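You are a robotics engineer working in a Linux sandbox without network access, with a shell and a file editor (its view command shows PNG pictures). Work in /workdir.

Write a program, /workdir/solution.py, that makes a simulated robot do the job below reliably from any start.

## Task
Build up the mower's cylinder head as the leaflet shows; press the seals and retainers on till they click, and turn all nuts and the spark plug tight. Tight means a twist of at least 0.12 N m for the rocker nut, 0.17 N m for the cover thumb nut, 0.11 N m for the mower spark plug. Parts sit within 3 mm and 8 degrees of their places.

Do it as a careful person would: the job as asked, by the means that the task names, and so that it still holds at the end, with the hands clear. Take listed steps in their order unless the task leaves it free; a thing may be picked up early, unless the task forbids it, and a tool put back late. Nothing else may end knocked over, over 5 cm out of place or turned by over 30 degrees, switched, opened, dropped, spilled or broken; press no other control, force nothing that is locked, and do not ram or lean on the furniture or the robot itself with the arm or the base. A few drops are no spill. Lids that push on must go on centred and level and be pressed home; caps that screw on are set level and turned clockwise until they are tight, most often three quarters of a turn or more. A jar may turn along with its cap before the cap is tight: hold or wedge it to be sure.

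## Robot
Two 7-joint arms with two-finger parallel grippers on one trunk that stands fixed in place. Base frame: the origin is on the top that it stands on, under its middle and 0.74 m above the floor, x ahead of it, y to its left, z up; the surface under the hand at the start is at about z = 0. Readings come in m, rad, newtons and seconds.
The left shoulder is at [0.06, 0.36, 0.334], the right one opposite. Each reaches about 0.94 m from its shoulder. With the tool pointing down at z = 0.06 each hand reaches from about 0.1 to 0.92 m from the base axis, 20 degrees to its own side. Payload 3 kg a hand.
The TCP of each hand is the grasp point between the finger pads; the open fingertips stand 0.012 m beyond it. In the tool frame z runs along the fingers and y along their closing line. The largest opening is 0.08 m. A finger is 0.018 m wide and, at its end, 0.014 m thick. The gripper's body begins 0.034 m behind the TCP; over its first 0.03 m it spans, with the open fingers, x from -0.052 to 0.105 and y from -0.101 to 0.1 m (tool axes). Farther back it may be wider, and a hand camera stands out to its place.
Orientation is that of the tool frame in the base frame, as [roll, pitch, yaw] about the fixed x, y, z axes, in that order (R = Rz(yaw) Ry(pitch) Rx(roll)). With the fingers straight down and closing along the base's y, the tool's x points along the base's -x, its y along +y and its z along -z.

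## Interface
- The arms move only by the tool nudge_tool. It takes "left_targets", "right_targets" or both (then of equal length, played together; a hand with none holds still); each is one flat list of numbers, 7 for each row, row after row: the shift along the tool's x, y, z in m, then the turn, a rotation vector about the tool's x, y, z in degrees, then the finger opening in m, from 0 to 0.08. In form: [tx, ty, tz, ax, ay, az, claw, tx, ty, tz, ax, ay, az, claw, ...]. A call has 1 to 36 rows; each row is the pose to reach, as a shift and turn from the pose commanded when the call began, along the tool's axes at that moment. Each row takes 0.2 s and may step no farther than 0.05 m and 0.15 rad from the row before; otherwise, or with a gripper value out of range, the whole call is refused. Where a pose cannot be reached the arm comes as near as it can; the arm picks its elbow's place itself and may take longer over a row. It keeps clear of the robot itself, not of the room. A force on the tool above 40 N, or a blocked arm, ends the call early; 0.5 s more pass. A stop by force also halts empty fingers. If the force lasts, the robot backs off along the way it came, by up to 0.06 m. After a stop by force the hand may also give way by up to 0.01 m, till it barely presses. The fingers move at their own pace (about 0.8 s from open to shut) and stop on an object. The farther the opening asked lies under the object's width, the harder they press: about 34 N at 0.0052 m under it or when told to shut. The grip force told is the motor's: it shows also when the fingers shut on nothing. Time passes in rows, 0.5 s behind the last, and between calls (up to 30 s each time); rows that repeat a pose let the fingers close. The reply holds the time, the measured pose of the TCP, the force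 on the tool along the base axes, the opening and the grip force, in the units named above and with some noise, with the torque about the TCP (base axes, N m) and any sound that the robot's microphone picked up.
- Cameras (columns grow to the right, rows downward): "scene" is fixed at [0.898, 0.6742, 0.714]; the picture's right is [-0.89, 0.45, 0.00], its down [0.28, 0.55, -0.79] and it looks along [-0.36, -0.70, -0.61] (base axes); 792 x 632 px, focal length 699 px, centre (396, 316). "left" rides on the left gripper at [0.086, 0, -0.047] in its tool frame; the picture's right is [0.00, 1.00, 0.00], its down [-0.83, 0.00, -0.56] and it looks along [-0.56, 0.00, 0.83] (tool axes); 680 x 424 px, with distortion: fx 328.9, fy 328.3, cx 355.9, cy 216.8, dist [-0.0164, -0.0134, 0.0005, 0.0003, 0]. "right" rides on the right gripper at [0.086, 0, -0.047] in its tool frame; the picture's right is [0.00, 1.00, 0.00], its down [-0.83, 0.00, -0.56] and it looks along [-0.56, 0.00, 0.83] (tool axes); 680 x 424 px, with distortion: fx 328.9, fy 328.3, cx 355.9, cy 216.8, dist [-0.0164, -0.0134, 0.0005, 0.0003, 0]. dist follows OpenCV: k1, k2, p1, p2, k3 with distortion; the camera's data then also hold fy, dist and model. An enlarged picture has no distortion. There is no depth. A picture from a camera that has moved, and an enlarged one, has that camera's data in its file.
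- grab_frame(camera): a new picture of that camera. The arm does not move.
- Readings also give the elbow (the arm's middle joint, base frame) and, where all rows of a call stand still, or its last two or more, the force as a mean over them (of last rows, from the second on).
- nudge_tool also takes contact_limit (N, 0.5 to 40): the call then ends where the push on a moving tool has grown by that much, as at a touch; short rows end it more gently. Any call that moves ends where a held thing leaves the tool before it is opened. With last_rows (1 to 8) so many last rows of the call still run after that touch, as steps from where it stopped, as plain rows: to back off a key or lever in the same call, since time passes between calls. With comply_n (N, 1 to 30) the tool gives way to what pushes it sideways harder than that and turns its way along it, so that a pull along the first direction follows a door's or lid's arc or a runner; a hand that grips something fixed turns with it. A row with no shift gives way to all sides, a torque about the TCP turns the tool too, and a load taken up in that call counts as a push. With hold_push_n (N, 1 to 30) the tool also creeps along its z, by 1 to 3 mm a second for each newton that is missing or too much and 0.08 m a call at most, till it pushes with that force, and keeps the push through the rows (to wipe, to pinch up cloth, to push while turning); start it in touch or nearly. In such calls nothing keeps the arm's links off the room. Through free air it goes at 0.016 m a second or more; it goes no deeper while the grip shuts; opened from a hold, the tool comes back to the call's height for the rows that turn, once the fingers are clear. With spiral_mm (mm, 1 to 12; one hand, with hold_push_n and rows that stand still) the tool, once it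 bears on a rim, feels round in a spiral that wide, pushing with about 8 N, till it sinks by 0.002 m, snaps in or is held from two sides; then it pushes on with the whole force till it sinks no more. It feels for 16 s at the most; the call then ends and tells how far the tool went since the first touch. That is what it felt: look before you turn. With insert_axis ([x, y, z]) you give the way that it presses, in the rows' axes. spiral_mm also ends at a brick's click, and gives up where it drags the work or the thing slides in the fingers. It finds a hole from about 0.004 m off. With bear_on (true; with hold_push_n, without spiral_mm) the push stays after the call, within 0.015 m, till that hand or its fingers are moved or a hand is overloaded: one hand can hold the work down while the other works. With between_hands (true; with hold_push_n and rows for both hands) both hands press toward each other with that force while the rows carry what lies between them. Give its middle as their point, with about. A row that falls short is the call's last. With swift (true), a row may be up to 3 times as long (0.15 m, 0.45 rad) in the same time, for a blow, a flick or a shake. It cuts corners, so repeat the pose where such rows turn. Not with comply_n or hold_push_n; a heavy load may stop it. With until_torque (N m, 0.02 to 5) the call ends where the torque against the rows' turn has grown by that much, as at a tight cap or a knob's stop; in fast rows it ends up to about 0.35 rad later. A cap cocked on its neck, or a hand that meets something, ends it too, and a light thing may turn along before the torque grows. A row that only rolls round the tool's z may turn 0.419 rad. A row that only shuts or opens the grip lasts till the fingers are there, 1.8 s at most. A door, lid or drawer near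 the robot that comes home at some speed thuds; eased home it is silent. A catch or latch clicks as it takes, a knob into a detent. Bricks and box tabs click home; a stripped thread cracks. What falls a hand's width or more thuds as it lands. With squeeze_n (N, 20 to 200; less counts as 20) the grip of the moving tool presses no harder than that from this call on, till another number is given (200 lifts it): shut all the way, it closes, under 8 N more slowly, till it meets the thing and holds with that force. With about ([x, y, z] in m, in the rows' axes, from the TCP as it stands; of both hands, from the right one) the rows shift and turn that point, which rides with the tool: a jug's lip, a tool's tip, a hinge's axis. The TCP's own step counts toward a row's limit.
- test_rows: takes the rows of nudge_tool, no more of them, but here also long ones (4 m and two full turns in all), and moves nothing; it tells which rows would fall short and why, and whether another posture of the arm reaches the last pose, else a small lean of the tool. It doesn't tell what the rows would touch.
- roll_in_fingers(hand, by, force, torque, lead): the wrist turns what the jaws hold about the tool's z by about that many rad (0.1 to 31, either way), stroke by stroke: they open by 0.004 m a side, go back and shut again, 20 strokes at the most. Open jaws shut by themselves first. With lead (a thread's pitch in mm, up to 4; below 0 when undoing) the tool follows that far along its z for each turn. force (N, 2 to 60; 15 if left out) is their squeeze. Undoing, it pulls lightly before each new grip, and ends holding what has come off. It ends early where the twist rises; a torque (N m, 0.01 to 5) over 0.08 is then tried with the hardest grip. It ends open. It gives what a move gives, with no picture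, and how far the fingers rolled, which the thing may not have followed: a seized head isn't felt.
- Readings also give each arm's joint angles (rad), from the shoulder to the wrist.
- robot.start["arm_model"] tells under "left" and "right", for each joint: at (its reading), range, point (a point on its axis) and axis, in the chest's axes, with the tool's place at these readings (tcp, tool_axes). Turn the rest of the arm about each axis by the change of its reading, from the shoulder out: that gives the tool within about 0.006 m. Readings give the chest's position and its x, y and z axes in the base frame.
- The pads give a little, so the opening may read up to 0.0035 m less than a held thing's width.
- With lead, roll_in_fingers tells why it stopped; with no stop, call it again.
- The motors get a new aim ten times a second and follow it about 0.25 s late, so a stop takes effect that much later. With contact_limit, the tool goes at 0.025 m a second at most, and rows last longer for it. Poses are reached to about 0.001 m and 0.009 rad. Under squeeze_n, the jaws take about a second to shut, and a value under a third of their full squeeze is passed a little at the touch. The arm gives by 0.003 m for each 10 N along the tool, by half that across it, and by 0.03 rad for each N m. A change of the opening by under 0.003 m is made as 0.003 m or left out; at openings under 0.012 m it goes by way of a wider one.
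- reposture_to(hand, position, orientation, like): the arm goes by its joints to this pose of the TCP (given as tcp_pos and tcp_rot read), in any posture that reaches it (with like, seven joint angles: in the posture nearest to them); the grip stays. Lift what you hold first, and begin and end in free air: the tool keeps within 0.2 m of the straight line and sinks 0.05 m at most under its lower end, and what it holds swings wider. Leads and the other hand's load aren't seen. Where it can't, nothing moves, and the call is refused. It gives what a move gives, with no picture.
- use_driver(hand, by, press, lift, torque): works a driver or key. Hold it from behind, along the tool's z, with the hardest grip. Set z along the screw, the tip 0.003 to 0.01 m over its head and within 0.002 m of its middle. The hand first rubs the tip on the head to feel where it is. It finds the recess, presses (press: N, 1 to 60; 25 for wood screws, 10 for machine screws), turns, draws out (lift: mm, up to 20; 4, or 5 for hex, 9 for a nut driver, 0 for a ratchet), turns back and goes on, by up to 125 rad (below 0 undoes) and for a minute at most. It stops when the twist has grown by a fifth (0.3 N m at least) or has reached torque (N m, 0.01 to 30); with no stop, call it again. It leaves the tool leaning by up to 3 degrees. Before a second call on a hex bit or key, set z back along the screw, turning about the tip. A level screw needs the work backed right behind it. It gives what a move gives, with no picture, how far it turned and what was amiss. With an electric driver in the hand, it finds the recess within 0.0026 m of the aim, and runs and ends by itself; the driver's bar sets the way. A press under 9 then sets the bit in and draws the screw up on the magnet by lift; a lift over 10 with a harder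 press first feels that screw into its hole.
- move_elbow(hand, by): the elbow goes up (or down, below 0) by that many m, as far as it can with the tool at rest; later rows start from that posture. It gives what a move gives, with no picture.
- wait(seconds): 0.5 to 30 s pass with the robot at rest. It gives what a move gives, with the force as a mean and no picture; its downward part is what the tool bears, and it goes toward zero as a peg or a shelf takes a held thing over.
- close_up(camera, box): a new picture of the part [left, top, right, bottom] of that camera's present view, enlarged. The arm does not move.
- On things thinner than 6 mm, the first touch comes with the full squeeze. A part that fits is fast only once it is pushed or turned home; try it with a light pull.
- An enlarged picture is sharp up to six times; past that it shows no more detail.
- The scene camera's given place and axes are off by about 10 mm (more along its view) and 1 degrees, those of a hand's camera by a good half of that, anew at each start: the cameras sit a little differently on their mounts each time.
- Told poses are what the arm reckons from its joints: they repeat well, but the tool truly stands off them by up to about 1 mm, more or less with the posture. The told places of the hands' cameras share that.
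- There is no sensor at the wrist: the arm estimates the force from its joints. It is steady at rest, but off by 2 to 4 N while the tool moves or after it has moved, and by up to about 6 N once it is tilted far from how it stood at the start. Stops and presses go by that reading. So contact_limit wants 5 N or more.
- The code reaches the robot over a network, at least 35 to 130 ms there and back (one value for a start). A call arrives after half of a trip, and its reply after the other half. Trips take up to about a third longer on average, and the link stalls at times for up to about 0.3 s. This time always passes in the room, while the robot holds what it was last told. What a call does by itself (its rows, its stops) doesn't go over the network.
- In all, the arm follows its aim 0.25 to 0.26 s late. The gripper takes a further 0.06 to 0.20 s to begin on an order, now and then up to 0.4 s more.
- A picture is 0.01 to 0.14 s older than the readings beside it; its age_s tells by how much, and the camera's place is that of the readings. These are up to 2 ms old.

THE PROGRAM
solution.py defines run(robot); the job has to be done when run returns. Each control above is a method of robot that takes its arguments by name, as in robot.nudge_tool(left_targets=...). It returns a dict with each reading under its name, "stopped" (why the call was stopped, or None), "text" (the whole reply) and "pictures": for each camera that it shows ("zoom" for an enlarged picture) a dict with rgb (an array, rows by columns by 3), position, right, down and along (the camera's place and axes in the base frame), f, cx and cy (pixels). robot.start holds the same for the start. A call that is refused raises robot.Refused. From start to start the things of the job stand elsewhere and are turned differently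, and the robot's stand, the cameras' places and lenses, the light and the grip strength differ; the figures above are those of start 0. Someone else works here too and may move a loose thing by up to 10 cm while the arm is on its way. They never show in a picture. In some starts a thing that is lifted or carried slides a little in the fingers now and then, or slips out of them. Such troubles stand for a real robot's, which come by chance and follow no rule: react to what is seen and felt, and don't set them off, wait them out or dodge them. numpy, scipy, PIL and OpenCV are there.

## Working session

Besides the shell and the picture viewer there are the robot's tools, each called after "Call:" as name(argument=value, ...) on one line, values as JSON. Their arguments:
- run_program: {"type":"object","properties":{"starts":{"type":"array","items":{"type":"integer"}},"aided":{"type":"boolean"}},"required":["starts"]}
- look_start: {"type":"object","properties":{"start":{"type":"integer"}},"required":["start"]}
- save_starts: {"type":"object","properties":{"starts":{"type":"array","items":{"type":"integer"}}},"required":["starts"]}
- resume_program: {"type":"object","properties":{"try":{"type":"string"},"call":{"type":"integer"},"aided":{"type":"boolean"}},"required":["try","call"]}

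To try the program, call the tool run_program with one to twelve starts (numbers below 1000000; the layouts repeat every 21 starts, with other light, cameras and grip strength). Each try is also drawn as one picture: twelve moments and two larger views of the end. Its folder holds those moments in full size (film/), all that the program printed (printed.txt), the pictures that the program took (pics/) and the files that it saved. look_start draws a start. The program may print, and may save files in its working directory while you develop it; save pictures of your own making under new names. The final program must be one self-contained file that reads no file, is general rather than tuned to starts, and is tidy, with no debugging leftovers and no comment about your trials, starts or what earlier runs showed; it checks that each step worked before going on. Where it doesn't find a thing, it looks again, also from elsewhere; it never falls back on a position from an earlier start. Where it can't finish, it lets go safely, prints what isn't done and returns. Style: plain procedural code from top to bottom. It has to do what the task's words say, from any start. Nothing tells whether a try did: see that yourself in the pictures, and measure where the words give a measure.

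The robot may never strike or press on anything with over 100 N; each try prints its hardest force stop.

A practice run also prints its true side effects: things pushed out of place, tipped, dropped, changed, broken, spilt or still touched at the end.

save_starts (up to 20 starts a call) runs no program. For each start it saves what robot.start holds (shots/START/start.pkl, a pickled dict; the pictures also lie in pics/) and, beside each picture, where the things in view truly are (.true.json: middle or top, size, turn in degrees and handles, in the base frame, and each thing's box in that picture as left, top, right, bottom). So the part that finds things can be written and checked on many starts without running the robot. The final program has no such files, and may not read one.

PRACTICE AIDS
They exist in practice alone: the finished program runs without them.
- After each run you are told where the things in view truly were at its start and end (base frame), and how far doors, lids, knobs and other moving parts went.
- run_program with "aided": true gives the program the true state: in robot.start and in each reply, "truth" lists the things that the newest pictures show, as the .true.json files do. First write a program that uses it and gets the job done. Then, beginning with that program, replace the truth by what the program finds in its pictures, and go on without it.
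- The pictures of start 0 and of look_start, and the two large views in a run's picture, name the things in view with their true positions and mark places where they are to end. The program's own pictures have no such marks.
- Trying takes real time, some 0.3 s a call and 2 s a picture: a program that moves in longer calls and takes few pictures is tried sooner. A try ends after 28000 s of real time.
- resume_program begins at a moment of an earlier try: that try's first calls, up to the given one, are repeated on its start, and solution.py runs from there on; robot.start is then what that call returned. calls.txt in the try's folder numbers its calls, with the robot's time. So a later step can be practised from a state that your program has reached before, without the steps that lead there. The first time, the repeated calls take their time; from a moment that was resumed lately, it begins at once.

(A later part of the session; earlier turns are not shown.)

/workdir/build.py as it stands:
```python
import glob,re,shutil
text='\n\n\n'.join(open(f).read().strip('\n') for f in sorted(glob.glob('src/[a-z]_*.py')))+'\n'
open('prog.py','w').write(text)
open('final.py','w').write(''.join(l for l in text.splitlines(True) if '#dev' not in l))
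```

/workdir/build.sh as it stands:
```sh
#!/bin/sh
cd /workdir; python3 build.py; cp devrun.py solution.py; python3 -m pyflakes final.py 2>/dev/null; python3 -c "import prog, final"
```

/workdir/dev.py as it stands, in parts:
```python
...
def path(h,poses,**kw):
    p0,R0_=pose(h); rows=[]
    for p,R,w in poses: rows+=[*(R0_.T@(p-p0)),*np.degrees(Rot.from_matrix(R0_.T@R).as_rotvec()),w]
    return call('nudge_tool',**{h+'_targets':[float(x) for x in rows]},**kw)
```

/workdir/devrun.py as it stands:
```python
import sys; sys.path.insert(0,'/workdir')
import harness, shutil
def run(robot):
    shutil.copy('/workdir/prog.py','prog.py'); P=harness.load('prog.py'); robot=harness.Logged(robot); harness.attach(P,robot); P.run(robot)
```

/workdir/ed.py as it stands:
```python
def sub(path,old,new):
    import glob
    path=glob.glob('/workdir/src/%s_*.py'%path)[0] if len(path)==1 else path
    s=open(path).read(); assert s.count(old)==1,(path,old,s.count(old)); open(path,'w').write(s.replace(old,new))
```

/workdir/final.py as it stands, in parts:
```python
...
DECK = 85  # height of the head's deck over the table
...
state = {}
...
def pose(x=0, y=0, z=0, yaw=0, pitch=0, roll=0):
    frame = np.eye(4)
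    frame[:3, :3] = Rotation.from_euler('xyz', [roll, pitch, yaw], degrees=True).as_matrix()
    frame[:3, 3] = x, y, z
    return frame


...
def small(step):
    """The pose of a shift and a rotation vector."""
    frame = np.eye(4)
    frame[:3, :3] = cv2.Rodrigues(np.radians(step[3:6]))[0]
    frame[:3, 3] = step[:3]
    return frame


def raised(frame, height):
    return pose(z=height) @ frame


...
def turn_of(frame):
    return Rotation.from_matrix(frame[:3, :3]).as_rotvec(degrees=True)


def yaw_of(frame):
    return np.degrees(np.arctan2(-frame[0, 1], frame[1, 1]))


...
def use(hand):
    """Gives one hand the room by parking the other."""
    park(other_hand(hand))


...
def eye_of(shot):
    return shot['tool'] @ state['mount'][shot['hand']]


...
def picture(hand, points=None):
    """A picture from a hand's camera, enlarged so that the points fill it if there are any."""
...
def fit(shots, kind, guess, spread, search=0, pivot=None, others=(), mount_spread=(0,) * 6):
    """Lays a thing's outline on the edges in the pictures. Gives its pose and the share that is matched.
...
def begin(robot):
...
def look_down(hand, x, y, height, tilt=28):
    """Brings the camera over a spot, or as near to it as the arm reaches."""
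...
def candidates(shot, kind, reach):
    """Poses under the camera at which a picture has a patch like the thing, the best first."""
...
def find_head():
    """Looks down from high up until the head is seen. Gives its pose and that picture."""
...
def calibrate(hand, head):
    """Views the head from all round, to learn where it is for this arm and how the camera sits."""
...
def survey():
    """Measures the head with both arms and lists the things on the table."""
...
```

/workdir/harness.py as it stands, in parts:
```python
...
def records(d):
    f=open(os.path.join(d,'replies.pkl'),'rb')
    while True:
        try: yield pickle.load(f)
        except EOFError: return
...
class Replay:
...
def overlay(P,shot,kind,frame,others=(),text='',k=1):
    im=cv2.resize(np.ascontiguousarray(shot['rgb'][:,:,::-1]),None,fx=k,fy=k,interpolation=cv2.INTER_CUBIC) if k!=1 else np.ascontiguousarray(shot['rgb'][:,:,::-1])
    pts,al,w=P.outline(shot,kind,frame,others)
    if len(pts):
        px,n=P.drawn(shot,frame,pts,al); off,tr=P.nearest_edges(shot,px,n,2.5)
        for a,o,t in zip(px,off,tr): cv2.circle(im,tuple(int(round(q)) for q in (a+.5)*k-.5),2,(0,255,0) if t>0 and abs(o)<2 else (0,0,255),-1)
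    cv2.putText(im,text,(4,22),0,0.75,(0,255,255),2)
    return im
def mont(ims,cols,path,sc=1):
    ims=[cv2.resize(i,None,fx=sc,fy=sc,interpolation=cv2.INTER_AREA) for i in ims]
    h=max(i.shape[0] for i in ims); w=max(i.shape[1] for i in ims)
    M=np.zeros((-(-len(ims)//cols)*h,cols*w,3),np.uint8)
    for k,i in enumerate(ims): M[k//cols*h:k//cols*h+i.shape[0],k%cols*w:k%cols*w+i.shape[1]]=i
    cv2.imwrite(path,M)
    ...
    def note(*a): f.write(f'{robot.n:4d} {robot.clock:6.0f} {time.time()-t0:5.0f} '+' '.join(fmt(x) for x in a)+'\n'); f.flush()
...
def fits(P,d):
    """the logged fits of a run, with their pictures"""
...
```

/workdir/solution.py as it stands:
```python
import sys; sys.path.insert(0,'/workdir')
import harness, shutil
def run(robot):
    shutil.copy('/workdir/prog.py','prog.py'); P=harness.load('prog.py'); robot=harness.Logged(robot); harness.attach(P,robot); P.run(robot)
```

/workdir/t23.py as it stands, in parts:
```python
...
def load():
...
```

View /workdir/pics/a.png

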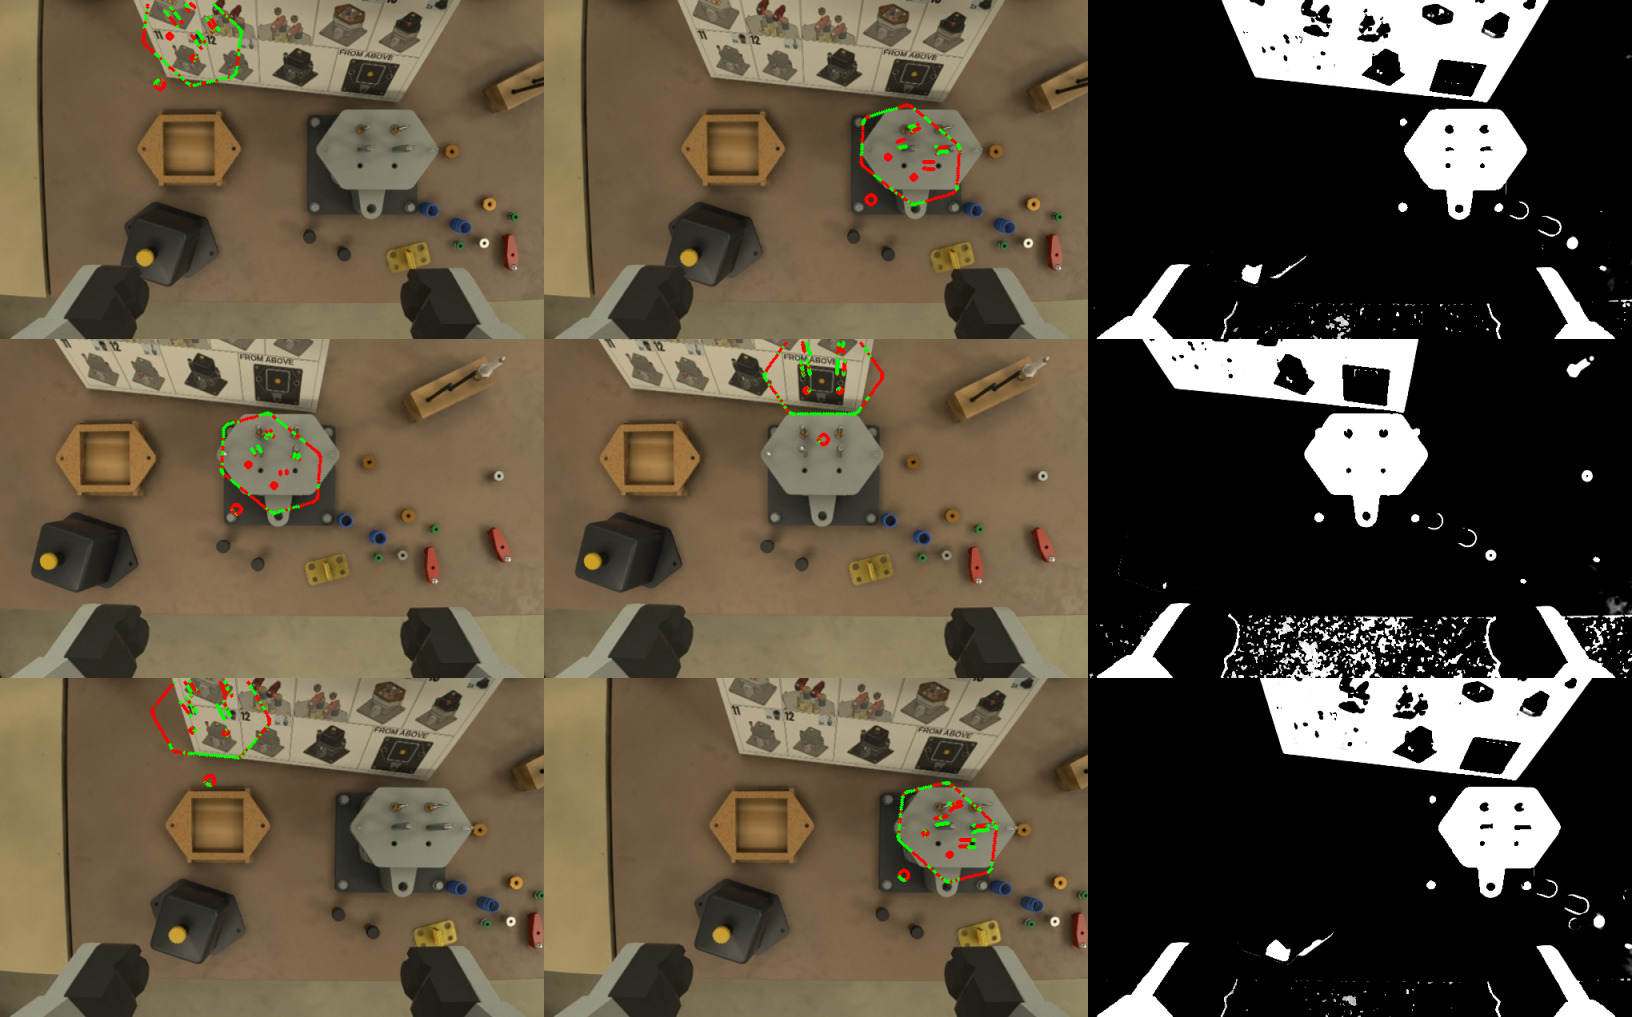

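```bash
cd /workdir; cat > t43.py <<'E'
import sys,glob,harness,numpy as np
seen=set()
for d in sorted(glob.glob('runs/03[0-7]_start*')+glob.glob('runs/02[89]_start*')):
    s=d.split('start')[1]
    if s in seen: continue
    try: r=next(harness.records(d))[2]
    except Exception as e: continue
    seen.add(s)
    print(s.rjust(4),' | '.join('%s'%{k:v for k,v in r['pictures'][h].items() if k not in('rgb','position','right','down','along','age_s')} for h in('left',)), r['left_tcp_pos'])
E
python3 t43.py | cut -c1-220
```

```text
  18 {'f': 328.9, 'cx': 355.9, 'cy': 216.8, 'fy': 328.3, 'dist': array([-0.0164, -0.0134,  0.0005,  0.0003,  0.    ]), 'model': 'radial'} [0.4928, 0.1815, 0.3216]
  26 {'f': 328.9, 'cx': 355.9, 'cy': 216.8, 'fy': 328.3, 'dist': array([-0.0164, -0.0134,  0.0005,  0.0003,  0.    ]), 'model': 'radial'} [0.5764, 0.2815, 0.3042]
  34 {'f': 328.9, 'cx': 355.9, 'cy': 216.8, 'fy': 328.3, 'dist': array([-0.0164, -0.0134,  0.0005,  0.0003,  0.    ]), 'model': 'radial'} [0.5561, 0.1676, 0.3138]
  85 {'f': 328.9, 'cx': 355.9, 'cy': 216.8, 'fy': 328.3, 'dist': array([-0.0164, -0.0134,  0.0005,  0.0003,  0.    ]), 'model': 'radial'} [0.6064, 0.2617, 0.3092]
  21 {'f': 328.9, 'cx': 355.9, 'cy': 216.8, 'fy': 328.3, 'dist': array([-0.0164, -0.0134,  0.0005,  0.0003,  0.    ]), 'model': 'radial'} [0.6353, 0.1709, 0.3648]
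  23 {'f': 328.9, 'cx': 355.9, 'cy': 216.8, 'fy': 328.3, 'dist': array([-0.0164, -0.0134,  0.0005,  0.0003,  0.    ]), 'model': 'radial'} [0.5022, 0.1642, 0.4096]
  24 {'f': 328.9, 'cx': 355.9, 'cy': 216.8, 'fy': 328.3, 'dist': array([-0.0164, -0.0134,  0.0005,  0.0003,  0.    ]), 'model': 'radial'} [0.4904, 0.2055, 0.3529]
  31 {'f': 328.9, 'cx': 355.9, 'cy': 216.8, 'fy': 328.3, 'dist': array([-0.0164, -0.0134,  0.0005,  0.0003,  0.    ]), 'model': 'radial'} [0.558, 0.2517, 0.3559]
  33 {'f': 328.9, 'cx': 355.9, 'cy': 216.8, 'fy': 328.3, 'dist': array([-0.0164, -0.0134,  0.0005,  0.0003,  0.    ]), 'model': 'radial'} [0.6417, 0.2338, 0.3945]
  35 {'f': 328.9, 'cx': 355.9, 'cy': 216.8, 'fy': 328.3, 'dist': array([-0.0164, -0.0134,  0.0005,  0.0003,  0.    ]), 'model': 'radial'} [0.6523, 0.2359, 0.3676]
  36 {'f': 328.9, 'cx': 355.9, 'cy': 216.8, 'fy': 328.3, 'dist': array([-0.0164, -0.0134,  0.0005,  0.0003,  0.    ]), 'model': 'radial'} [0.4787, 0.4131, 0.392]
  40 {'f': 328.9, 'cx': 355.9, 'cy': 216.8, 'fy': 328.3, 'dist': array([-0.0164, -0.0134,  0.0005,  0.0003,  0.    ]), 'model': 'radial'} [0.4815, 0.058, 0.3969]
  25 {'f': 328.9, 'cx': 355.9, 'cy': 216.8, 'fy': 328.3, 'dist': array([-0.0164, -0.0134,  0.0005,  0.0003,  0.    ]), 'model': 'radial'} [0.5361, 0.082, 0.3123]
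  27 {'f': 328.9, 'cx': 355.9, 'cy': 216.8, 'fy': 328.3, 'dist': array([-0.0164, -0.0134,  0.0005,  0.0003,  0.    ]), 'model': 'radial'} [0.6082, 0.1429, 0.3656]
  28 {'f': 328.9, 'cx': 355.9, 'cy': 216.8, 'fy': 328.3, 'dist': array([-0.0164, -0.0134,  0.0005,  0.0003,  0.    ]), 'model': 'radial'} [0.5063, 0.2936, 0.3582]
  29 {'f': 328.9, 'cx': 355.9, 'cy': 216.8, 'fy': 328.3, 'dist': array([-0.0164, -0.0134,  0.0005,  0.0003,  0.    ]), 'model': 'radial'} [0.5563, 0.0618, 0.3542]
  30 {'f': 328.9, 'cx': 355.9, 'cy': 216.8, 'fy': 328.3, 'dist': array([-0.0164, -0.0134,  0.0005,  0.0003,  0.    ]), 'model': 'radial'} [0.5077, 0.1288, 0.3586]
  32 {'f': 328.9, 'cx': 355.9, 'cy': 216.8, 'fy': 328.3, 'dist': array([-0.0164, -0.0134,  0.0005,  0.0003,  0.    ]), 'model': 'radial'} [0.6258, 0.2221, 0.3887]
  37 {'f': 328.9, 'cx': 355.9, 'cy': 216.8, 'fy': 328.3, 'dist': array([-0.0164, -0.0134,  0.0005,  0.0003,  0.    ]), 'model': 'radial'} [0.6436, 0.1122, 0.3348]
  38 {'f': 328.9, 'cx': 355.9, 'cy': 216.8, 'fy': 328.3, 'dist': array([-0.0164, -0.0134,  0.0005,  0.0003,  0.    ]), 'model': 'radial'} [0.5944, 0.1077, 0.3959]
 100 {'f': 328.9, 'cx': 355.9, 'cy': 216.8, 'fy': 328.3, 'dist': array([-0.0164, -0.0134,  0.0005,  0.0003,  0.    ]), 'model': 'radial'} [0.6712, 0.1407, 0.3406]
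 101 {'f': 328.9, 'cx': 355.9, 'cy': 216.8, 'fy': 328.3, 'dist': array([-0.0164, -0.0134,  0.0005,  0.0003,  0.    ]), 'model': 'radial'} [0.5298, 0.1622, 0.3328]
 102 {'f': 328.9, 'cx': 355.9, 'cy': 216.8, 'fy': 328.3, 'dist': array([-0.0164, -0.0134,  0.0005,  0.0003,  0.    ]), 'model': 'radial'} [0.5316, 0.1864, 0.3633]
 103 {'f': 328.9, 'cx': 355.9, 'cy': 216.8, 'fy': 328.3, 'dist': array([-0.0164, -0.0134,  0.0005,  0.0003,  0.    ]), 'model': 'radial'} [0.5672, 0.0987, 0.342]
 105 {'f': 328.9, 'cx': 355.9, 'cy': 216.8, 'fy': 328.3, 'dist': array([-0.0164, -0.0134,  0.0005,  0.0003,  0.    ]), 'model': 'radial'} [0.6274, 0.2224, 0.304]
 106 {'f': 328.9, 'cx': 355.9, 'cy': 216.8, 'fy': 328.3, 'dist': array([-0.0164, -0.0134,  0.0005,  0.0003,  0.    ]), 'model': 'radial'} [0.5869, 0.2626, 0.3117]
 107 {'f': 328.9, 'cx': 355.9, 'cy': 216.8, 'fy': 328.3, 'dist': array([-0.0164, -0.0134,  0.0005,  0.0003,  0.    ]), 'model': 'radial'} [0.5576, 0.3099, 0.3648]
 108 {'f': 328.9, 'cx': 355.9, 'cy': 216.8, 'fy': 328.3, 'dist': array([-0.0164, -0.0134,  0.0005,  0.0003,  0.    ]), 'model': 'radial'} [0.5483, 0.3464, 0.3693]
 109 {'f': 328.9, 'cx': 355.9, 'cy': 216.8, 'fy': 328.3, 'dist': array([-0.0164, -0.0134,  0.0005,  0.0003,  0.    ]), 'model': 'radial'} [0.5699, 0.1324, 0.368]
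 110 {'f': 328.9, 'cx': 355.9, 'cy': 216.8, 'fy': 328.3, 'dist': array([-0.0164, -0.0134,  0.0005,  0.0003,  0.    ]), 'model': 'radial'} [0.6284, 0.2118, 0.3855]
 211 {'f': 328.9, 'cx': 355.9, 'cy': 216.8, 'fy': 328.3, 'dist': array([-0.0164, -0.0134,  0.0005,  0.0003,  0.    ]), 'model': 'radial'} [0.5691, 0.233, 0.3253]
 212 {'f': 328.9, 'cx': 355.9, 'cy': 216.8, 'fy': 328.3, 'dist': array([-0.0164, -0.0134,  0.0005,  0.0003,  0.    ]), 'model': 'radial'} [0.583, 0.2666, 0.3522]
 213 {'f': 328.9, 'cx': 355.9, 'cy': 216.8, 'fy': 328.3, 'dist': array([-0.0164, -0.0134,  0.0005,  0.0003,  0.    ]), 'model': 'radial'} [0.4896, 0.2317, 0.3613]
 214 {'f': 328.9, 'cx': 355.9, 'cy': 216.8, 'fy': 328.3, 'dist': array([-0.0164, -0.0134,  0.0005,  0.0003,  0.    ]), 'model': 'radial'} [0.6069, 0.1051, 0.3329]
 215 {'f': 328.9, 'cx': 355.9, 'cy': 216.8, 'fy': 328.3, 'dist': array([-0.0164, -0.0134,  0.0005,  0.0003,  0.    ]), 'model': 'radial'} [0.6191, 0.2225, 0.3739]
 216 {'f': 328.9, 'cx': 355.9, 'cy': 216.8, 'fy': 328.3, 'dist': array([-0.0164, -0.0134,  0.0005,  0.0003,  0.    ]), 'model': 'radial'} [0.5018, 0.1423, 0.3753]
 217 {'f': 328.9, 'cx': 355.9, 'cy': 216.8, 'fy': 328.3, 'dist': array([-0.0164, -0.0134,  0.0005,  0.0003,  0.    ]), 'model': 'radial'} [0.5813, 0.2989, 0.3335]
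 218 {'f': 328.9, 'cx': 355.9, 'cy': 216.8, 'fy': 328.3, 'dist': array([-0.0164, -0.0134,  0.0005,  0.0003,  0.    ]), 'model': 'radial'} [0.6575, 0.1198, 0.3607]
 219 {'f': 328.9, 'cx': 355.9, 'cy': 216.8, 'fy': 328.3, 'dist': array([-0.0164, -0.0134,  0.0005,  0.0003,  0.    ]), 'model': 'radial'} [0.657, 0.168, 0.3476]
 220 {'f': 328.9, 'cx': 355.9, 'cy': 216.8, 'fy': 328.3, 'dist': array([-0.0164, -0.0134,  0.0005,  0.0003,  0.    ]), 'model': 'radial'} [0.5549, 0.2258, 0.3738]
 221 {'f': 328.9, 'cx': 355.9, 'cy': 216.8, 'fy': 328.3, 'dist': array([-0.0164, -0.0134,  0.0005,  0.0003,  0.    ]), 'model': 'radial'} [0.6484, 0.1242, 0.3246]
 225 {'f': 328.9, 'cx': 355.9, 'cy': 216.8, 'fy': 328.3, 'dist': array([-0.0164, -0.0134,  0.0005,  0.0003,  0.    ]), 'model': 'radial'} [0.471, 0.3235, 0.3317]
 231 {'f': 328.9, 'cx': 355.9, 'cy': 216.8, 'fy': 328.3, 'dist': array([-0.0164, -0.0134,  0.0005,  0.0003,  0.    ]), 'model': 'radial'} [0.5187, 0.1073, 0.3477]
 232 {'f': 328.9, 'cx': 355.9, 'cy': 216.8, 'fy': 328.3, 'dist': array([-0.0164, -0.0134,  0.0005,  0.0003,  0.    ]), 'model': 'radial'} [0.6219, 0.2507, 0.3492]
 233 {'f': 328.9, 'cx': 355.9, 'cy': 216.8, 'fy': 328.3, 'dist': array([-0.0164, -0.0134,  0.0005,  0.0003,  0.    ]), 'model': 'radial'} [0.6124, 0.2746, 0.3699]
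 234 {'f': 328.9, 'cx': 355.9, 'cy': 216.8, 'fy': 328.3, 'dist': array([-0.0164, -0.0134,  0.0005,  0.0003,  0.    ]), 'model': 'radial'} [0.6303, 0.2893, 0.3921]
 235 {'f': 328.9, 'cx': 355.9, 'cy': 216.8, 'fy': 328.3, 'dist': array([-0.0164, -0.0134,  0.0005,  0.0003,  0.    ]), 'model': 'radial'} [0.5528, 0.0873, 0.3137]
 236 {'f': 328.9, 'cx': 355.9, 'cy': 216.8, 'fy': 328.3, 'dist': array([-0.0164, -0.0134,  0.0005,  0.0003,  0.    ]), 'model': 'radial'} [0.54, 0.2598, 0.3705]
 237 {'f': 328.9, 'cx': 355.9, 'cy': 216.8, 'fy': 328.3, 'dist': array([-0.0164, -0.0134,  0.0005,  0.0003,  0.    ]), 'model': 'radial'} [0.6429, 0.1199, 0.3374]
 238 {'f': 328.9, 'cx': 355.9, 'cy': 216.8, 'fy': 328.3, 'dist': array([-0.0164, -0.0134,  0.0005,  0.0003,  0.    ]), 'model': 'radial'} [0.5267, 0.2861, 0.311]
 239 {'f': 328.9, 'cx': 355.9, 'cy': 216.8, 'fy': 328.3, 'dist': array([-0.0164, -0.0134,  0.0005,  0.0003,  0.    ]), 'model': 'radial'} [0.5574, 0.0471, 0.3339]
 240 {'f': 328.9, 'cx': 355.9, 'cy': 216.8, 'fy': 328.3, 'dist': array([-0.0164, -0.0134,  0.0005,  0.0003,  0.    ]), 'model': 'radial'} [0.6694, 0.1424, 0.3634]
 241 {'f': 328.9, 'cx': 355.9, 'cy': 216.8, 'fy': 328.3, 'dist': array([-0.0164, -0.0134,  0.0005,  0.0003,  0.    ]), 'model': 'radial'} [0.5631, 0.263, 0.3058]
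 246 {'f': 328.9, 'cx': 355.9, 'cy': 216.8, 'fy': 328.3, 'dist': array([-0.0164, -0.0134,  0.0005,  0.0003,  0.    ]), 'model': 'radial'} [0.4178, 0.3486, 0.3694]
 264 {'f': 328.9, 'cx': 355.9, 'cy': 216.8, 'fy': 328.3, 'dist': array([-0.0164, -0.0134,  0.0005,  0.0003,  0.    ]), 'model': 'radial'} [0.6428, 0.1328, 0.3261]
 265 {'f': 328.9, 'cx': 355.9, 'cy': 216.8, 'fy': 328.3, 'dist': array([-0.0164, -0.0134,  0.0005,  0.0003,  0.    ]), 'model': 'radial'} [0.5906, 0.1269, 0.3508]
 266 {'f': 328.9, 'cx': 355.9, 'cy': 216.8, 'fy': 328.3, 'dist': array([-0.0164, -0.0134,  0.0005,  0.0003,  0.    ]), 'model': 'radial'} [0.4425, 0.2615, 0.3554]
 267 {'f': 328.9, 'cx': 355.9, 'cy': 216.8, 'fy': 328.3, 'dist': array([-0.0164, -0.0134,  0.0005,  0.0003,  0.    ]), 'model': 'radial'} [0.523, 0.4601, 0.37]
 268 {'f': 328.9, 'cx': 355.9, 'cy': 216.8, 'fy': 328.3, 'dist': array([-0.0164, -0.0134,  0.0005,  0.0003,  0.    ]), 'model': 'radial'} [0.5535, 0.1735, 0.4127]
 269 {'f': 328.9, 'cx': 355.9, 'cy': 216.8, 'fy': 328.3, 'dist': array([-0.0164, -0.0134,  0.0005,  0.0003,  0.    ]), 'model': 'radial'} [0.5901, 0.1929, 0.3172]
 270 {'f': 328.9, 'cx': 355.9, 'cy': 216.8, 'fy': 328.3, 'dist': array([-0.0164, -0.0134,  0.0005,  0.0003,  0.    ]), 'model': 'radial'} [0.5783, 0.2662, 0.3445]
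 271 {'f': 328.9, 'cx': 355.9, 'cy': 216.8, 'fy': 328.3, 'dist': array([-0.0164, -0.0134,  0.0005,  0.0003,  0.    ]), 'model': 'radial'} [0.5555, 0.068, 0.3071]
 273 {'f': 328.9, 'cx': 355.9, 'cy': 216.8, 'fy': 328.3, 'dist': array([-0.0164, -0.0134,  0.0005,  0.0003,  0.    ]), 'model': 'radial'} [0.5638, 0.093, 0.4021]
 274 {'f': 328.9, 'cx': 355.9, 'cy': 216.8, 'fy': 328.3, 'dist': array([-0.0164, -0.0134,  0.0005,  0.0003,  0.    ]), 'model': 'radial'} [0.5776, 0.2206, 0.3688]
 275 {'f': 328.9, 'cx': 355.9, 'cy': 216.8, 'fy': 328.3, 'dist': array([-0.0164, -0.0134,  0.0005,  0.0003,  0.    ]), 'model': 'radial'} [0.6276, 0.2338, 0.3076]
 276 {'f': 328.9, 'cx': 355.9, 'cy': 216.8, 'fy': 328.3, 'dist': array([-0.0164, -0.0134,  0.0005,  0.0003,  0.    ]), 'model': 'radial'} [0.5541, 0.3013, 0.3294]
  45 {'f': 328.9, 'cx': 355.9, 'cy': 216.8, 'fy': 328.3, 'dist': array([-0.0164, -0.0134,  0.0005,  0.0003,  0.    ]), 'model': 'radial'} [0.5512, 0.2928, 0.3691]
  54 {'f': 328.9, 'cx': 355.9, 'cy': 216.8, 'fy': 328.3, 'dist': array([-0.0164, -0.0134,  0.0005,  0.0003,  0.    ]), 'model': 'radial'} [0.5531, 0.0833, 0.3352]
  55 {'f': 328.9, 'cx': 355.9, 'cy': 216.8, 'fy': 328.3, 'dist': array([-0.0164, -0.0134,  0.0005,  0.0003,  0.    ]), 'model': 'radial'} [0.5284, 0.1029, 0.3573]
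  56 {'f': 328.9, 'cx': 355.9, 'cy': 216.8, 'fy': 328.3, 'dist': array([-0.0164, -0.0134,  0.0005,  0.0003,  0.    ]), 'model': 'radial'} [0.6109, 0.3239, 0.3305]
  57 {'f': 328.9, 'cx': 355.9, 'cy': 216.8, 'fy': 328.3, 'dist': array([-0.0164, -0.0134,  0.0005,  0.0003,  0.    ]), 'model': 'radial'} [0.5769, 0.3718, 0.3827]
  58 {'f': 328.9, 'cx': 355.9, 'cy': 216.8, 'fy': 328.3, 'dist': array([-0.0164, -0.0134,  0.0005,  0.0003,  0.    ]), 'model': 'radial'} [0.6293, 0.1754, 0.3258]
  59 {'f': 328.9, 'cx': 355.9, 'cy': 216.8, 'fy': 328.3, 'dist': array([-0.0164, -0.0134,  0.0005,  0.0003,  0.    ]), 'model': 'radial'} [0.6408, 0.1699, 0.3476]
  60 {'f': 328.9, 'cx': 355.9, 'cy': 216.8, 'fy': 328.3, 'dist': array([-0.0164, -0.0134,  0.0005,  0.0003,  0.    ]), 'model': 'radial'} [0.6126, 0.2413, 0.3975]
  61 {'f': 328.9, 'cx': 355.9, 'cy': 216.8, 'fy': 328.3, 'dist': array([-0.0164, -0.0134,  0.0005,  0.0003,  0.    ]), 'model': 'radial'} [0.6354, 0.098, 0.3174]
  62 {'f': 328.9, 'cx': 355.9, 'cy': 216.8, 'fy': 328.3, 'dist': array([-0.0164, -0.0134,  0.0005,  0.0003,  0.    ]), 'model': 'radial'} [0.6517, 0.1645, 0.408]
  63 {'f': 328.9, 'cx': 355.9, 'cy': 216.8, 'fy': 328.3, 'dist': array([-0.0164, -0.0134,  0.0005,  0.0003,  0.    ]), 'model': 'radial'} [0.6615, 0.1445, 0.3863]
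  64 {'f': 328.9, 'cx': 355.9, 'cy': 216.8, 'fy': 328.3, 'dist': array([-0.0164, -0.0134,  0.0005,  0.0003,  0.    ]), 'model': 'radial'} [0.5638, 0.2833, 0.3578]
```

```bash
cd /workdir; cat > t44.py <<'E'
import sys,harness,numpy as np,cv2
np.set_printoptions(linewidth=200,suppress=True,precision=2)
P=harness.load('final.py'); R=harness.Replay('runs/037_start57'); P.begin(R); P.use('left'); ims=[]; shots=[]
for x,y in ((430,0),(480,150),(480,-100)):
    P.look_down('left',x,y,500,32); shots.append(P.picture('left')); print(P.eye_of(shots[-1])[:3,3])
H=P.pose(415,140,85)
for s in shots:
    f,m=P.fit([s],'head',H,(15,15,25,0,0,4),20); f,m=P.fit([s],'head',f,(15,15,25,0,0,4),5); print(f[:3,3],P.yaw_of(f),m); ims.append(harness.overlay(P,s,'head',f,k=2))
for k in (20,5,3):
    f,m=P.fit(shots,'head',H,(0.1,0.1,0.1,0,0,0.1),k,mount_spread=(10,10,20,1,1,1)); d=np.linalg.inv(P.state['told mount']['left'])@P.state['mount']['left']; print(m,d[:3,3],P.turn_of(d))
harness.mont(ims[:2],1,'pics/a.png',0.8)
E
python3 t44.py; grep -h -i -E 'mount|calib' runs/035_start264/log.txt | head; grep -n 'note(' src/d_survey.py
```

```text
[428.4   0.4 500.7]
[479.6 150.  499.7]
[429.7 -51.3 499.7]
[408.08 139.63 105.97] -0.34508451716228056 0.96065399813102
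[407.53 140.46 103.86] -0.1778697268845733 0.9575831471127487
[408.49 139.49 106.42] -0.390099178973276 0.9536569462021443
0.9608040580308208 [ 4.39  3.98 18.27] [-0.41 -0.6  -0.3 ]
0.9607562597405539 [ 5.19  3.71 17.98] [-0.45 -0.71 -0.33]
0.9608034594956271 [ 5.35  3.51 17.91] [-0.48 -0.73 -0.33]
  22     32    66 calibrated right [414.5 -59.0 86.0] -0.17 0.95
  45     68   119 calibrated left [414.7 -59.7 84.1] -0.13 0.94
 343    527   889   ! nudge_tool None stopped in row 2 (left hand): the torque grew by the amount asked; the commanded pose is now the measured one
 350    544   911   ! nudge_tool None stopped in row 2 (left hand): the torque grew by the amount asked; the commanded pose is now the measured one
 393    664  1084   ! nudge_tool None stopped in row 2 (left hand): the torque grew by the amount asked; the commanded pose is now the measured one
 399    681  1106   ! nudge_tool None stopped in row 2 (left hand): the torque grew by the amount asked; the commanded pose is now the measured one
 507    922  1469   ! nudge_tool None stopped in row 3 (right hand): the torque grew by the amount asked; the commanded pose is now the measured one
 515    936  1508   ! nudge_tool None stopped in row 2 (right hand): the torque grew by the amount asked; the commanded pose is now the measured one
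 567   1090  1890   ! nudge_tool None stopped in row 2 (left hand): the torque grew by the amount asked; the commanded pose is now the measured one
 575   1102  1913   ! nudge_tool None stopped in row 3 (left hand): the torque grew by the amount asked; the commanded pose is now the measured one
227:    note('scan', ' '.join('%s(%.0f,%.0f)' % (t['kind'], *t['pose'][:2, 3]) for t in things))  #dev
237:        note('head', match)  #dev
253:    note('calibrated', hand, head[:3, 3], yaw_of(head), match)  #dev
268:    note('leaflet', frame[:3, 3], yaw_of(frame), fit([shot], 'leaflet', frame, (0.1, 0, 0, 0, 0, 0))[1])  #dev
```

```bash
cd /workdir; cat > t45.py <<'E'
import sys,glob,harness,pickle,numpy as np
np.set_printoptions(linewidth=200,suppress=True,precision=2)
P=harness.load('final.py'); seen=set(); D=[]
for d in sorted(glob.glob('runs/03[0-7]_start*')+glob.glob('runs/02[89]_start*')):
    s=d.split('start')[1]
    if s in seen: continue
    try: f=pickle.load(open(d+'/fits.pkl','rb')); R=harness.Replay(d)
    except Exception as e: continue
    if 'right' not in f['head']: continue
    seen.add(s); P.begin(R)
    for h in P.HANDS:
        e=np.linalg.inv(P.state['told mount'][h])@f['mount'][h]; D.append([*e[:3,3],*P.turn_of(e)]); 
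        if abs(e[2,3])>11: print(d,h,np.array(D[-1]))
D=np.array(D); print(len(D)); print('mean',D.mean(0)); print('std',D.std(0)); print('min',D.min(0)); print('max',D.max(0))
E
python3 t45.py; grep -h ' head 0' runs/03*/log.txt | awk '{print $5}' | sort | head -20 | tr '\n' ' '; echo; grep -h calibrated runs/03*/log.txt | awk '{print $NF}' | sort | head | tr '\n' ' '; sed -n 228,290p src/d_survey.py
```

```text
runs/028_start18 left [ -3.52  -4.75 -12.36  -0.5   -0.18   0.3 ]
runs/028_start85 right [  0.83  -3.57 -16.21  -0.32   0.54  -0.48]
runs/029_start35 left [  0.61  -0.54 -13.78  -0.17   0.     0.01]
runs/030_start27 left [-0.24 -2.25 14.52 -0.44  0.11 -0.07]
runs/031_start103 left [ -0.69  -5.37 -12.26   0.03   0.65  -0.38]
runs/031_start105 left [  4.6   -1.   -15.84  -0.34  -0.43  -0.51]
runs/032_start211 left [ -4.71   1.59 -14.08   0.2   -0.04   0.32]
runs/032_start215 left [-2.62 -1.09 17.06  0.22  0.1   0.11]
runs/034_start239 left [  4.96   2.46 -15.99   0.03  -0.3   -0.09]
runs/035_start266 left [  5.43   1.82 -11.84   0.18  -0.3    0.61]
runs/035_start267 left [  6.55   0.33 -11.2    0.27   0.64   0.21]
runs/035_start268 left [  2.31   1.73 -12.6   -0.34  -0.25  -0.09]
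runs/037_start55 left [ -1.6    7.99 -13.22   0.07   0.12  -0.29]
runs/037_start56 left [ -1.36   0.54 -17.14   0.1    0.3    0.2 ]
154
mean [-0.36  0.16 -0.93  0.04 -0.02 -0.03]
std [3.51 3.61 6.75 0.3  0.38 0.39]
min [ -9.02  -7.97 -17.14  -0.67  -1.01  -1.14]
max [ 7.67  9.95 17.06  0.9   1.05  0.95]
0.29 0.30 0.38 0.90 0.91 0.92 0.92 0.92 0.92 0.93 0.93 0.93 0.94 0.94 0.94 0.94 0.95 0.95 0.95 0.95 
0.91 0.92 0.92 0.92 0.92 0.92 0.93 0.93 0.93 0.93 

def find_head():
    """Looks down from high up until the head is seen. Gives its pose and that picture."""
    for x, y in ((430, 0), (480, 150), (480, -100)):
        look_down('left', x, y, 500, 32)
        shot = picture('left')
        fits = [fit([shot], 'head', guess, (8, 8, 8, 0, 0, 4), 8) for guess in candidates(shot, 'head', 260)[:2]]
        head, match = max(fits, key=lambda entry: entry[1], default=(None, 0))
        note('head', match)  #dev
        if match > 0.55:
            return raised(head, DECK - head[2, 3]), shot
    raise Trouble('the cylinder head is not to be seen')


def calibrate(hand, head):
    """Views the head from all round, to learn where it is for this arm and how the camera sits."""
    marks = apply(head, np.vstack([at_height(HEXAGON, 0) * 1.25, [(110, 0, -25)], at_height(box(-30, 0, -30, 30), 50)]))
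    shots = []
    for reach, yaw, tilt in ((260, 0, 34), (185, 0, 0), (190, 45, 10), (185, -50, 3), (230, -100, 20), (185, -150, 5)):
        travel(hand, aim(hand, place_of(head) + [10, 0, 0], reach, yaw * SIDE[hand], tilt), 80, height=200)
        act('wait', seconds=0.5)
        shots.append(picture(hand, marks))
    for search in (15, 3):
        head, match = fit(shots, 'head', head, (10, 10, 5, 0, 0, 3), search, mount_spread=(5, 5, 5, 0.7, 0.7, 0.7))
    note('calibrated', hand, head[:3, 3], yaw_of(head), match)  #dev
    if match < 0.6:
        state['mount'][hand] = state['told mount'][hand]
        return False
    state['head'][hand] = head
    return True


def find_leaflet(shot):
    """The leaflet stands behind the head, leaning back."""
    foot = state['head']['left'] @ pose(-120, 0, -DECK)
    foot[1, 3] = 0
    frame = best_yaw(shot, 'leaflet', foot @ pose(pitch=63), range(-16, 17, 2), 90)
    frame = fit([shot], 'leaflet', frame, (40, 40, 0, 0, 0, 0), 90, pivot=foot)[0]
    frame = fit([shot], 'leaflet', frame, (5, 5, 0, 0, 2, 2), pivot=pose(*place_of(frame), yaw_of(frame)))[0]
    note('leaflet', frame[:3, 3], yaw_of(frame), fit([shot], 'leaflet', frame, (0.1, 0, 0, 0, 0, 0))[1])  #dev
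    return dict(kind='leaflet', pose=frame)


def overview(hand, shift=0):
    """Pictures of one arm's half of the table."""
    use(hand)
    shots = []
    for x, y in ((380, 290), (540, 230)):
        look_down(hand, x + abs(shift) / 2, state['head'][hand][1, 3] + (y + shift) * SIDE[hand], 440)
        shots.append(picture(hand))
    return shots


def survey():
    """Measures the head with both arms and lists the things on the table."""
    use('left')
    head, first = find_head()
    shots = []
    for hand in ('right', 'left'):
        use(hand)
        if not any(calibrate(hand, head) for _ in range(2)):
            raise Trouble('the head could not be measured with the %s camera' % hand)
```

```bash
cd /workdir; cat > /tmp/e.py <<'E'
from ed import sub
sub('d',"""SOCKETS = [""","""DEPTHS = (0, 15, -15, 30, -30)  # how far along its view a hand's camera may sit off its told place
SOCKETS = [""")
sub('d',"""        fits = [fit([shot], 'head', guess, (8, 8, 8, 0, 0, 4), 8) for guess in candidates(shot, 'head', 260)[:2]]
        head, match = max(fits, key=lambda entry: entry[1], default=(None, 0))
        note('head', match)  #dev
        if match > 0.55:
            return raised(head, DECK - head[2, 3]), shot
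""","""        for depth in DEPTHS:
            state['mount']['left'] = state['told mount']['left'] @ pose(z=depth)
            for guess in candidates(shot, 'head', 260)[:4]:
                head, match = fit([shot], 'head', guess, (8, 8, 8, 0, 0, 4), 8)
                note('head', match, depth)  #dev
                if match > 0.7:
                    return raised(head, DECK - head[2, 3]), shot
""")
sub('d',"""    for search in (15, 3):
        head, match = fit(shots, 'head', head, (10, 10, 5, 0, 0, 3), search, mount_spread=(5, 5, 5, 0.7, 0.7, 0.7))
    note('calibrated', hand, head[:3, 3], yaw_of(head), match)  #dev
    if match < 0.6:
        state['mount'][hand] = state['told mount'][hand]
        return False
    state['head'][hand] = head
    return True
""","""    for depth in DEPTHS:
        state['mount'][hand], frame = state['told mount'][hand] @ pose(z=depth), head
        for search in (20, 3, 0):
            frame, match = fit(shots, 'head', frame, (10, 10, 5, 0, 0, 3), search, mount_spread=(5, 5, 8, *[0.7] * 3))
        note('calibrated', hand, frame[:3, 3], yaw_of(frame), depth, match)  #dev
        if match > 0.8:
            state['head'][hand] = frame
            return True
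    state['mount'][hand] = state['told mount'][hand]
    return False
""")
E
python3 - <<'E'
import sys; sys.path.insert(0,'/workdir'); exec(open('/tmp/e.py').read())
E
./build.sh
cat > t46.py <<'E'
"""head search and calibration on logged pictures, with large errors of the camera's place"""
import sys,glob,harness,pickle,time,numpy as np
np.set_printoptions(linewidth=200,suppress=True,precision=1)
inv=np.linalg.inv; part=int(sys.argv[1]); seen=set(); runs=[]
for d in sorted(glob.glob('runs/03[157]_start*')):
    s=d.split('start')[1]
    if s not in seen and s!='57': seen.add(s); runs.append(d)
rng=np.random.default_rng(part)
for d in runs[part::2][:int(sys.argv[2])]:
    P=harness.load('final_036.py'); R=harness.Replay(d); P.begin(R); S=[]; pic=P.picture
    P.picture=lambda *a:(S.append(pic(*a)),S[-1])[1]; P.scan=lambda s:None; P.find_leaflet=lambda s:None
    try: P.survey()
    except harness.End as e: print(d,e); continue
    true=dict(P.state['mount']); heads=dict(P.state['head']); Z={h:[s for s in S if s['hand']==h and not s['wide']] for h in P.HANDS}
    for depth in (rng.uniform(18,30),-rng.uniform(18,30)):
        err={h:P.small([*rng.normal(0,6,2),depth,*rng.normal(0,0.6,3)]) for h in P.HANDS}; out=''
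        for prog in ('final_036.py','final.py'):
            Q=harness.load(prog); Q.begin(R); Q.state['told mount']={h:true[h]@inv(err[h]) for h in P.HANDS}; Q.state['mount']=dict(Q.state['told mount'])
            Q.look_down=Q.travel=Q.act=lambda *a,**k:None; Q.picture=lambda h:{k:v for k,v in S[0].items() if k not in('grey','tint')}
            t=time.time()
            try: head,_=Q.find_head(); out+=' | found %s %.0f'%(head[:2,3]-heads['left'][:2,3],Q.yaw_of(head))
            except Q.Trouble: head=P.pose(*rng.normal(0,8,2))@heads['left']; out+=' | NOT FOUND'
            for h in P.HANDS:
                it=iter(Z[h]); Q.picture=lambda *a:next(it)
                if not Q.calibrate(h,head): out+=' FAIL'; continue
                e=np.abs(Q.state['head'][h][:3,3]-heads[h][:3,3]).max(); m=np.abs((inv(true[h])@Q.state['mount'][h])[:3,3]).max()
                out+=' %.2f/%.2f%s'%(e,m,' WRONG'*int(max(e,m)>1))
            out+=' %.0fs'%(time.time()-t)
        print(d[5:],'%.0f'%depth,out,flush=True)
E
export OMP_NUM_THREADS=1; (timeout 560 python3 t46.py 0 12 > m1.txt 2>&1 &); timeout 560 python3 t46.py 1 12 > m2.txt 2>&1; sleep 5; cat m1.txt m2.txt
```

```text
runs/031_start100 diverged at call 2: log has nudge_tool, program asks reposture_to
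runs/031_start102 diverged at call 2: log has nudge_tool, program asks reposture_to
runs/031_start105 diverged at call 2: log has nudge_tool, program asks reposture_to
runs/031_start107 diverged at call 2: log has nudge_tool, program asks reposture_to
runs/031_start109 diverged at call 2: log has nudge_tool, program asks reposture_to
runs/031_start27 diverged at call 2: log has nudge_tool, program asks reposture_to
035_start264 26  | NOT FOUND 0.01/0.02 FAIL 3s | found [-2.6 -5.6] 1 0.00/0.01 0.01/0.01 3s
035_start264 -21  | found [2.8 9. ] 0 FAIL FAIL 2s | found [2.8 9. ] 0 0.00/0.01 0.32/0.56 6s
035_start266 25  | NOT FOUND 0.47/0.81 FAIL 3s | found [3.7 3.2] -1 0.02/0.04 0.01/0.01 3s
035_start266 -23  | found [-14.5 -13.1] 1 FAIL FAIL 2s | found [-14.5 -13.1] 1 0.02/0.04 0.00/0.00 8s
035_start268 19  | found [ 5.6 -4.3] -1 0.25/0.56 0.06/0.08 2s | found [ 5.6 -4.3] -1 0.05/0.09 0.02/0.02 3s
035_start268 -28  | found [17.1  5.6] 1 FAIL FAIL 2s | found [17.1  5.6] 1 0.01/0.02 0.02/0.02 8s
035_start270 26  | NOT FOUND 0.01/0.03 FAIL 3s | found [10.9 -0.1] -0 0.00/0.00 0.01/0.01 6s
035_start270 -29  | found [0.  1.9] -0 FAIL FAIL 2s | found [0.  1.9] -0 0.00/0.01 0.02/0.04 8s
035_start273 20  | NOT FOUND 0.04/0.08 0.13/0.27 3s | found [-2.3  5.1] 0 0.01/0.03 0.01/0.02 3s
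035_start273 -30  | found [-4.1 12.8] -0 FAIL FAIL 2s | found [-4.1 12.8] -0 0.04/0.05 0.01/0.02 9s
035_start275 22  | NOT FOUND FAIL 0.04/0.07 3s | found [-5.   1.6] 0 0.00/0.00 0.00/0.01 3s
035_start275 -23  | found [-7.5 -8. ] 1 FAIL FAIL 2s | found [-7.5 -8. ] 1 0.14/0.24 0.00/0.01 6s
runs/031_start101 diverged at call 2: log has nudge_tool, program asks reposture_to
runs/031_start103 diverged at call 2: log has nudge_tool, program asks reposture_to
runs/031_start106 diverged at call 2: log has nudge_tool, program asks reposture_to
runs/031_start108 diverged at call 2: log has nudge_tool, program asks reposture_to
runs/031_start110 diverged at call 2: log has nudge_tool, program asks reposture_to
runs/031_start37 diverged at call 2: log has nudge_tool, program asks reposture_to
035_start265 24  | NOT FOUND 0.11/0.21 FAIL 3s | found [11.  -3.8] -0 0.00/0.01 0.01/0.01 5s
035_start265 -29  | found [-2.6  4.7] -0 FAIL FAIL 2s | found [-2.6  4.7] -0 0.00/0.00 0.38/0.49 6s
035_start267 30  | NOT FOUND 0.29/0.51 FAIL 3s | found [ 0.1 -1.2] 1 0.02/0.04 0.01/0.01 3s
035_start267 -27  | found [-5.5  1.1] 0 FAIL FAIL 2s | found [-5.5  1.1] 0 0.02/0.04 0.00/0.01 8s
035_start269 28  | NOT FOUND 0.04/0.08 FAIL 3s | found [ 7.9 -0.9] 0 0.02/0.04 0.00/0.01 6s
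035_start269 -26  | found [8.4 7.3] 0 FAIL FAIL 2s | found [8.4 7.3] 0 0.17/0.34 0.00/0.01 6s
035_start271 23  | NOT FOUND FAIL 0.12/0.16 3s | found [-7.6  4.7] 0 0.01/0.02 0.00/0.01 5s
035_start271 -25  | found [3.1 1.5] 0 FAIL FAIL 2s | found [3.1 1.5] 0 0.02/0.03 0.11/0.28 6s
035_start274 26  | NOT FOUND FAIL FAIL 3s | found [-5.4  4.5] -0 0.02/0.04 0.00/0.01 5s
035_start274 -23  | found [-1.3 -0.3] -0 0.06/0.08 0.02/0.03 2s | found [-1.3 -0.3] -0 0.01/0.01 0.00/0.00 3s
035_start276 28  | NOT FOUND FAIL FAIL 3s | found [ 8.2 19.4] -1 0.14/0.29 0.00/0.00 5s
035_start276 -27  | found [5.3 4.9] -0 FAIL FAIL 2s | found [5.3 4.9] -0 0.01/0.02 0.00/0.00 9s
```

```bash
cd /workdir; python3 - <<'E'
from ed import sub
sub('d',"for search in (20, 3, 0):","for search in (20, 3, 3, 0):")
E
./build.sh; df -h . | tail -1; ls shots | tr '\n' ' '
```

```text
/dev/vda        252G   16G   67G  19% /
0 1 10 11 12 13 14 15 16 17 18 19 2 3 4 5 6 7 8 9 
```

Call:
save_starts(starts=[1000,1001,1002,1003,1004,1005,1006,1007,1008,1009,1010,1011,1012,1013,1014,1015,1016,1017,1018,1019])

```text
shots/1000: start.pkl, pics/000_scene.true.json, pics/000_right.true.json, pics/000_left.true.json
shots/1001: start.pkl, pics/000_scene.true.json, pics/000_right.true.json, pics/000_left.true.json
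shots/1002: start.pkl, pics/000_scene.true.json, pics/000_right.true.json, pics/000_left.true.json
shots/1003: start.pkl, pics/000_scene.true.json, pics/000_right.true.json, pics/000_left.true.json
shots/1004: start.pkl, pics/000_scene.true.json, pics/000_right.true.json, pics/000_left.true.json
shots/1005: start.pkl, pics/000_scene.true.json, pics/000_right.true.json, pics/000_left.true.json
shots/1006: start.pkl, pics/000_scene.true.json, pics/000_right.true.json, pics/000_left.true.json
shots/1007: start.pkl, pics/000_scene.true.json, pics/000_right.true.json, pics/000_left.true.json
shots/1008: start.pkl, pics/000_scene.true.json, pics/000_right.true.json, pics/000_left.true.json
shots/1009: start.pkl, pics/000_scene.true.json, pics/000_right.true.json, pics/000_left.true.json
shots/1010: start.pkl, pics/000_scene.true.json, pics/000_right.true.json, pics/000_left.true.json
shots/1011: start.pkl, pics/000_scene.true.json, pics/000_right.true.json, pics/000_left.true.json
shots/1012: start.pkl, pics/000_scene.true.json, pics/000_right.true.json, pics/000_left.true.json
shots/1013: start.pkl, pics/000_scene.true.json, pics/000_right.true.json, pics/000_left.true.json
shots/1014: start.pkl, pics/000_scene.true.json, pics/000_right.true.json, pics/000_left.true.json
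shots/1015: start.pkl, pics/000_scene.true.json, pics/000_right.true.json, pics/000_left.true.json
shots/1016: start.pkl, pics/000_scene.true.json, pics/000_right.true.json, pics/000_left.true.json
shots/1017: start.pkl, pics/000_scene.true.json, pics/000_right.true.json, pics/000_left.true.json
shots/1018: start.pkl, pics/000_scene.true.json, pics/000_right.true.json, pics/000_left.true.json
shots/1019: start.pkl, pics/000_scene.true.json, pics/000_right.true.json, pics/000_left.true.json
```

```bash
cd /workdir; du -sh shots/1000; ls shots/1000 shots/1000/pics; head -c 600 shots/1000/pics/*left.true.json
```

```text
4.3M	shots/1000
shots/1000:
pics
start.pkl

shots/1000/pics:
000_left.json
000_left.png
000_left.true.json
000_right.json
000_right.png
000_right.true.json
000_scene.json
000_scene.png
000_scene.true.json
{"time_s": 0.0, "things": [{"name": "valve spring", "centre": [0.462, 0.095, 0.015], "size": [0.025, 0.024, 0.03], "yaw": 94.0, "tilt": 0, "foot_top_z": [0.0, 0.03], "box": [300, -23, 324, -15]}, {"name": "pushrod", "centre": [0.355, 0.265, 0.055], "size": [0.006, 0.006, 0.094], "yaw": 63.0, "tilt": 2, "foot_top_z": [0.008, 0.102]}, {"name": "rocker arm", "centre": [0.563, 0.223, 0.01], "size": [0.022, 0.07, 0.019], "yaw": 63.0, "tilt": 0, "foot_top_z": [0.0, 0.019], "box": [412, 45, 454, 107]}, {"name": "valve spring", "centre": [0.564, 0.149, 0.015], "size": [0.025, 0.024, 0.03], "yaw": 115.
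```

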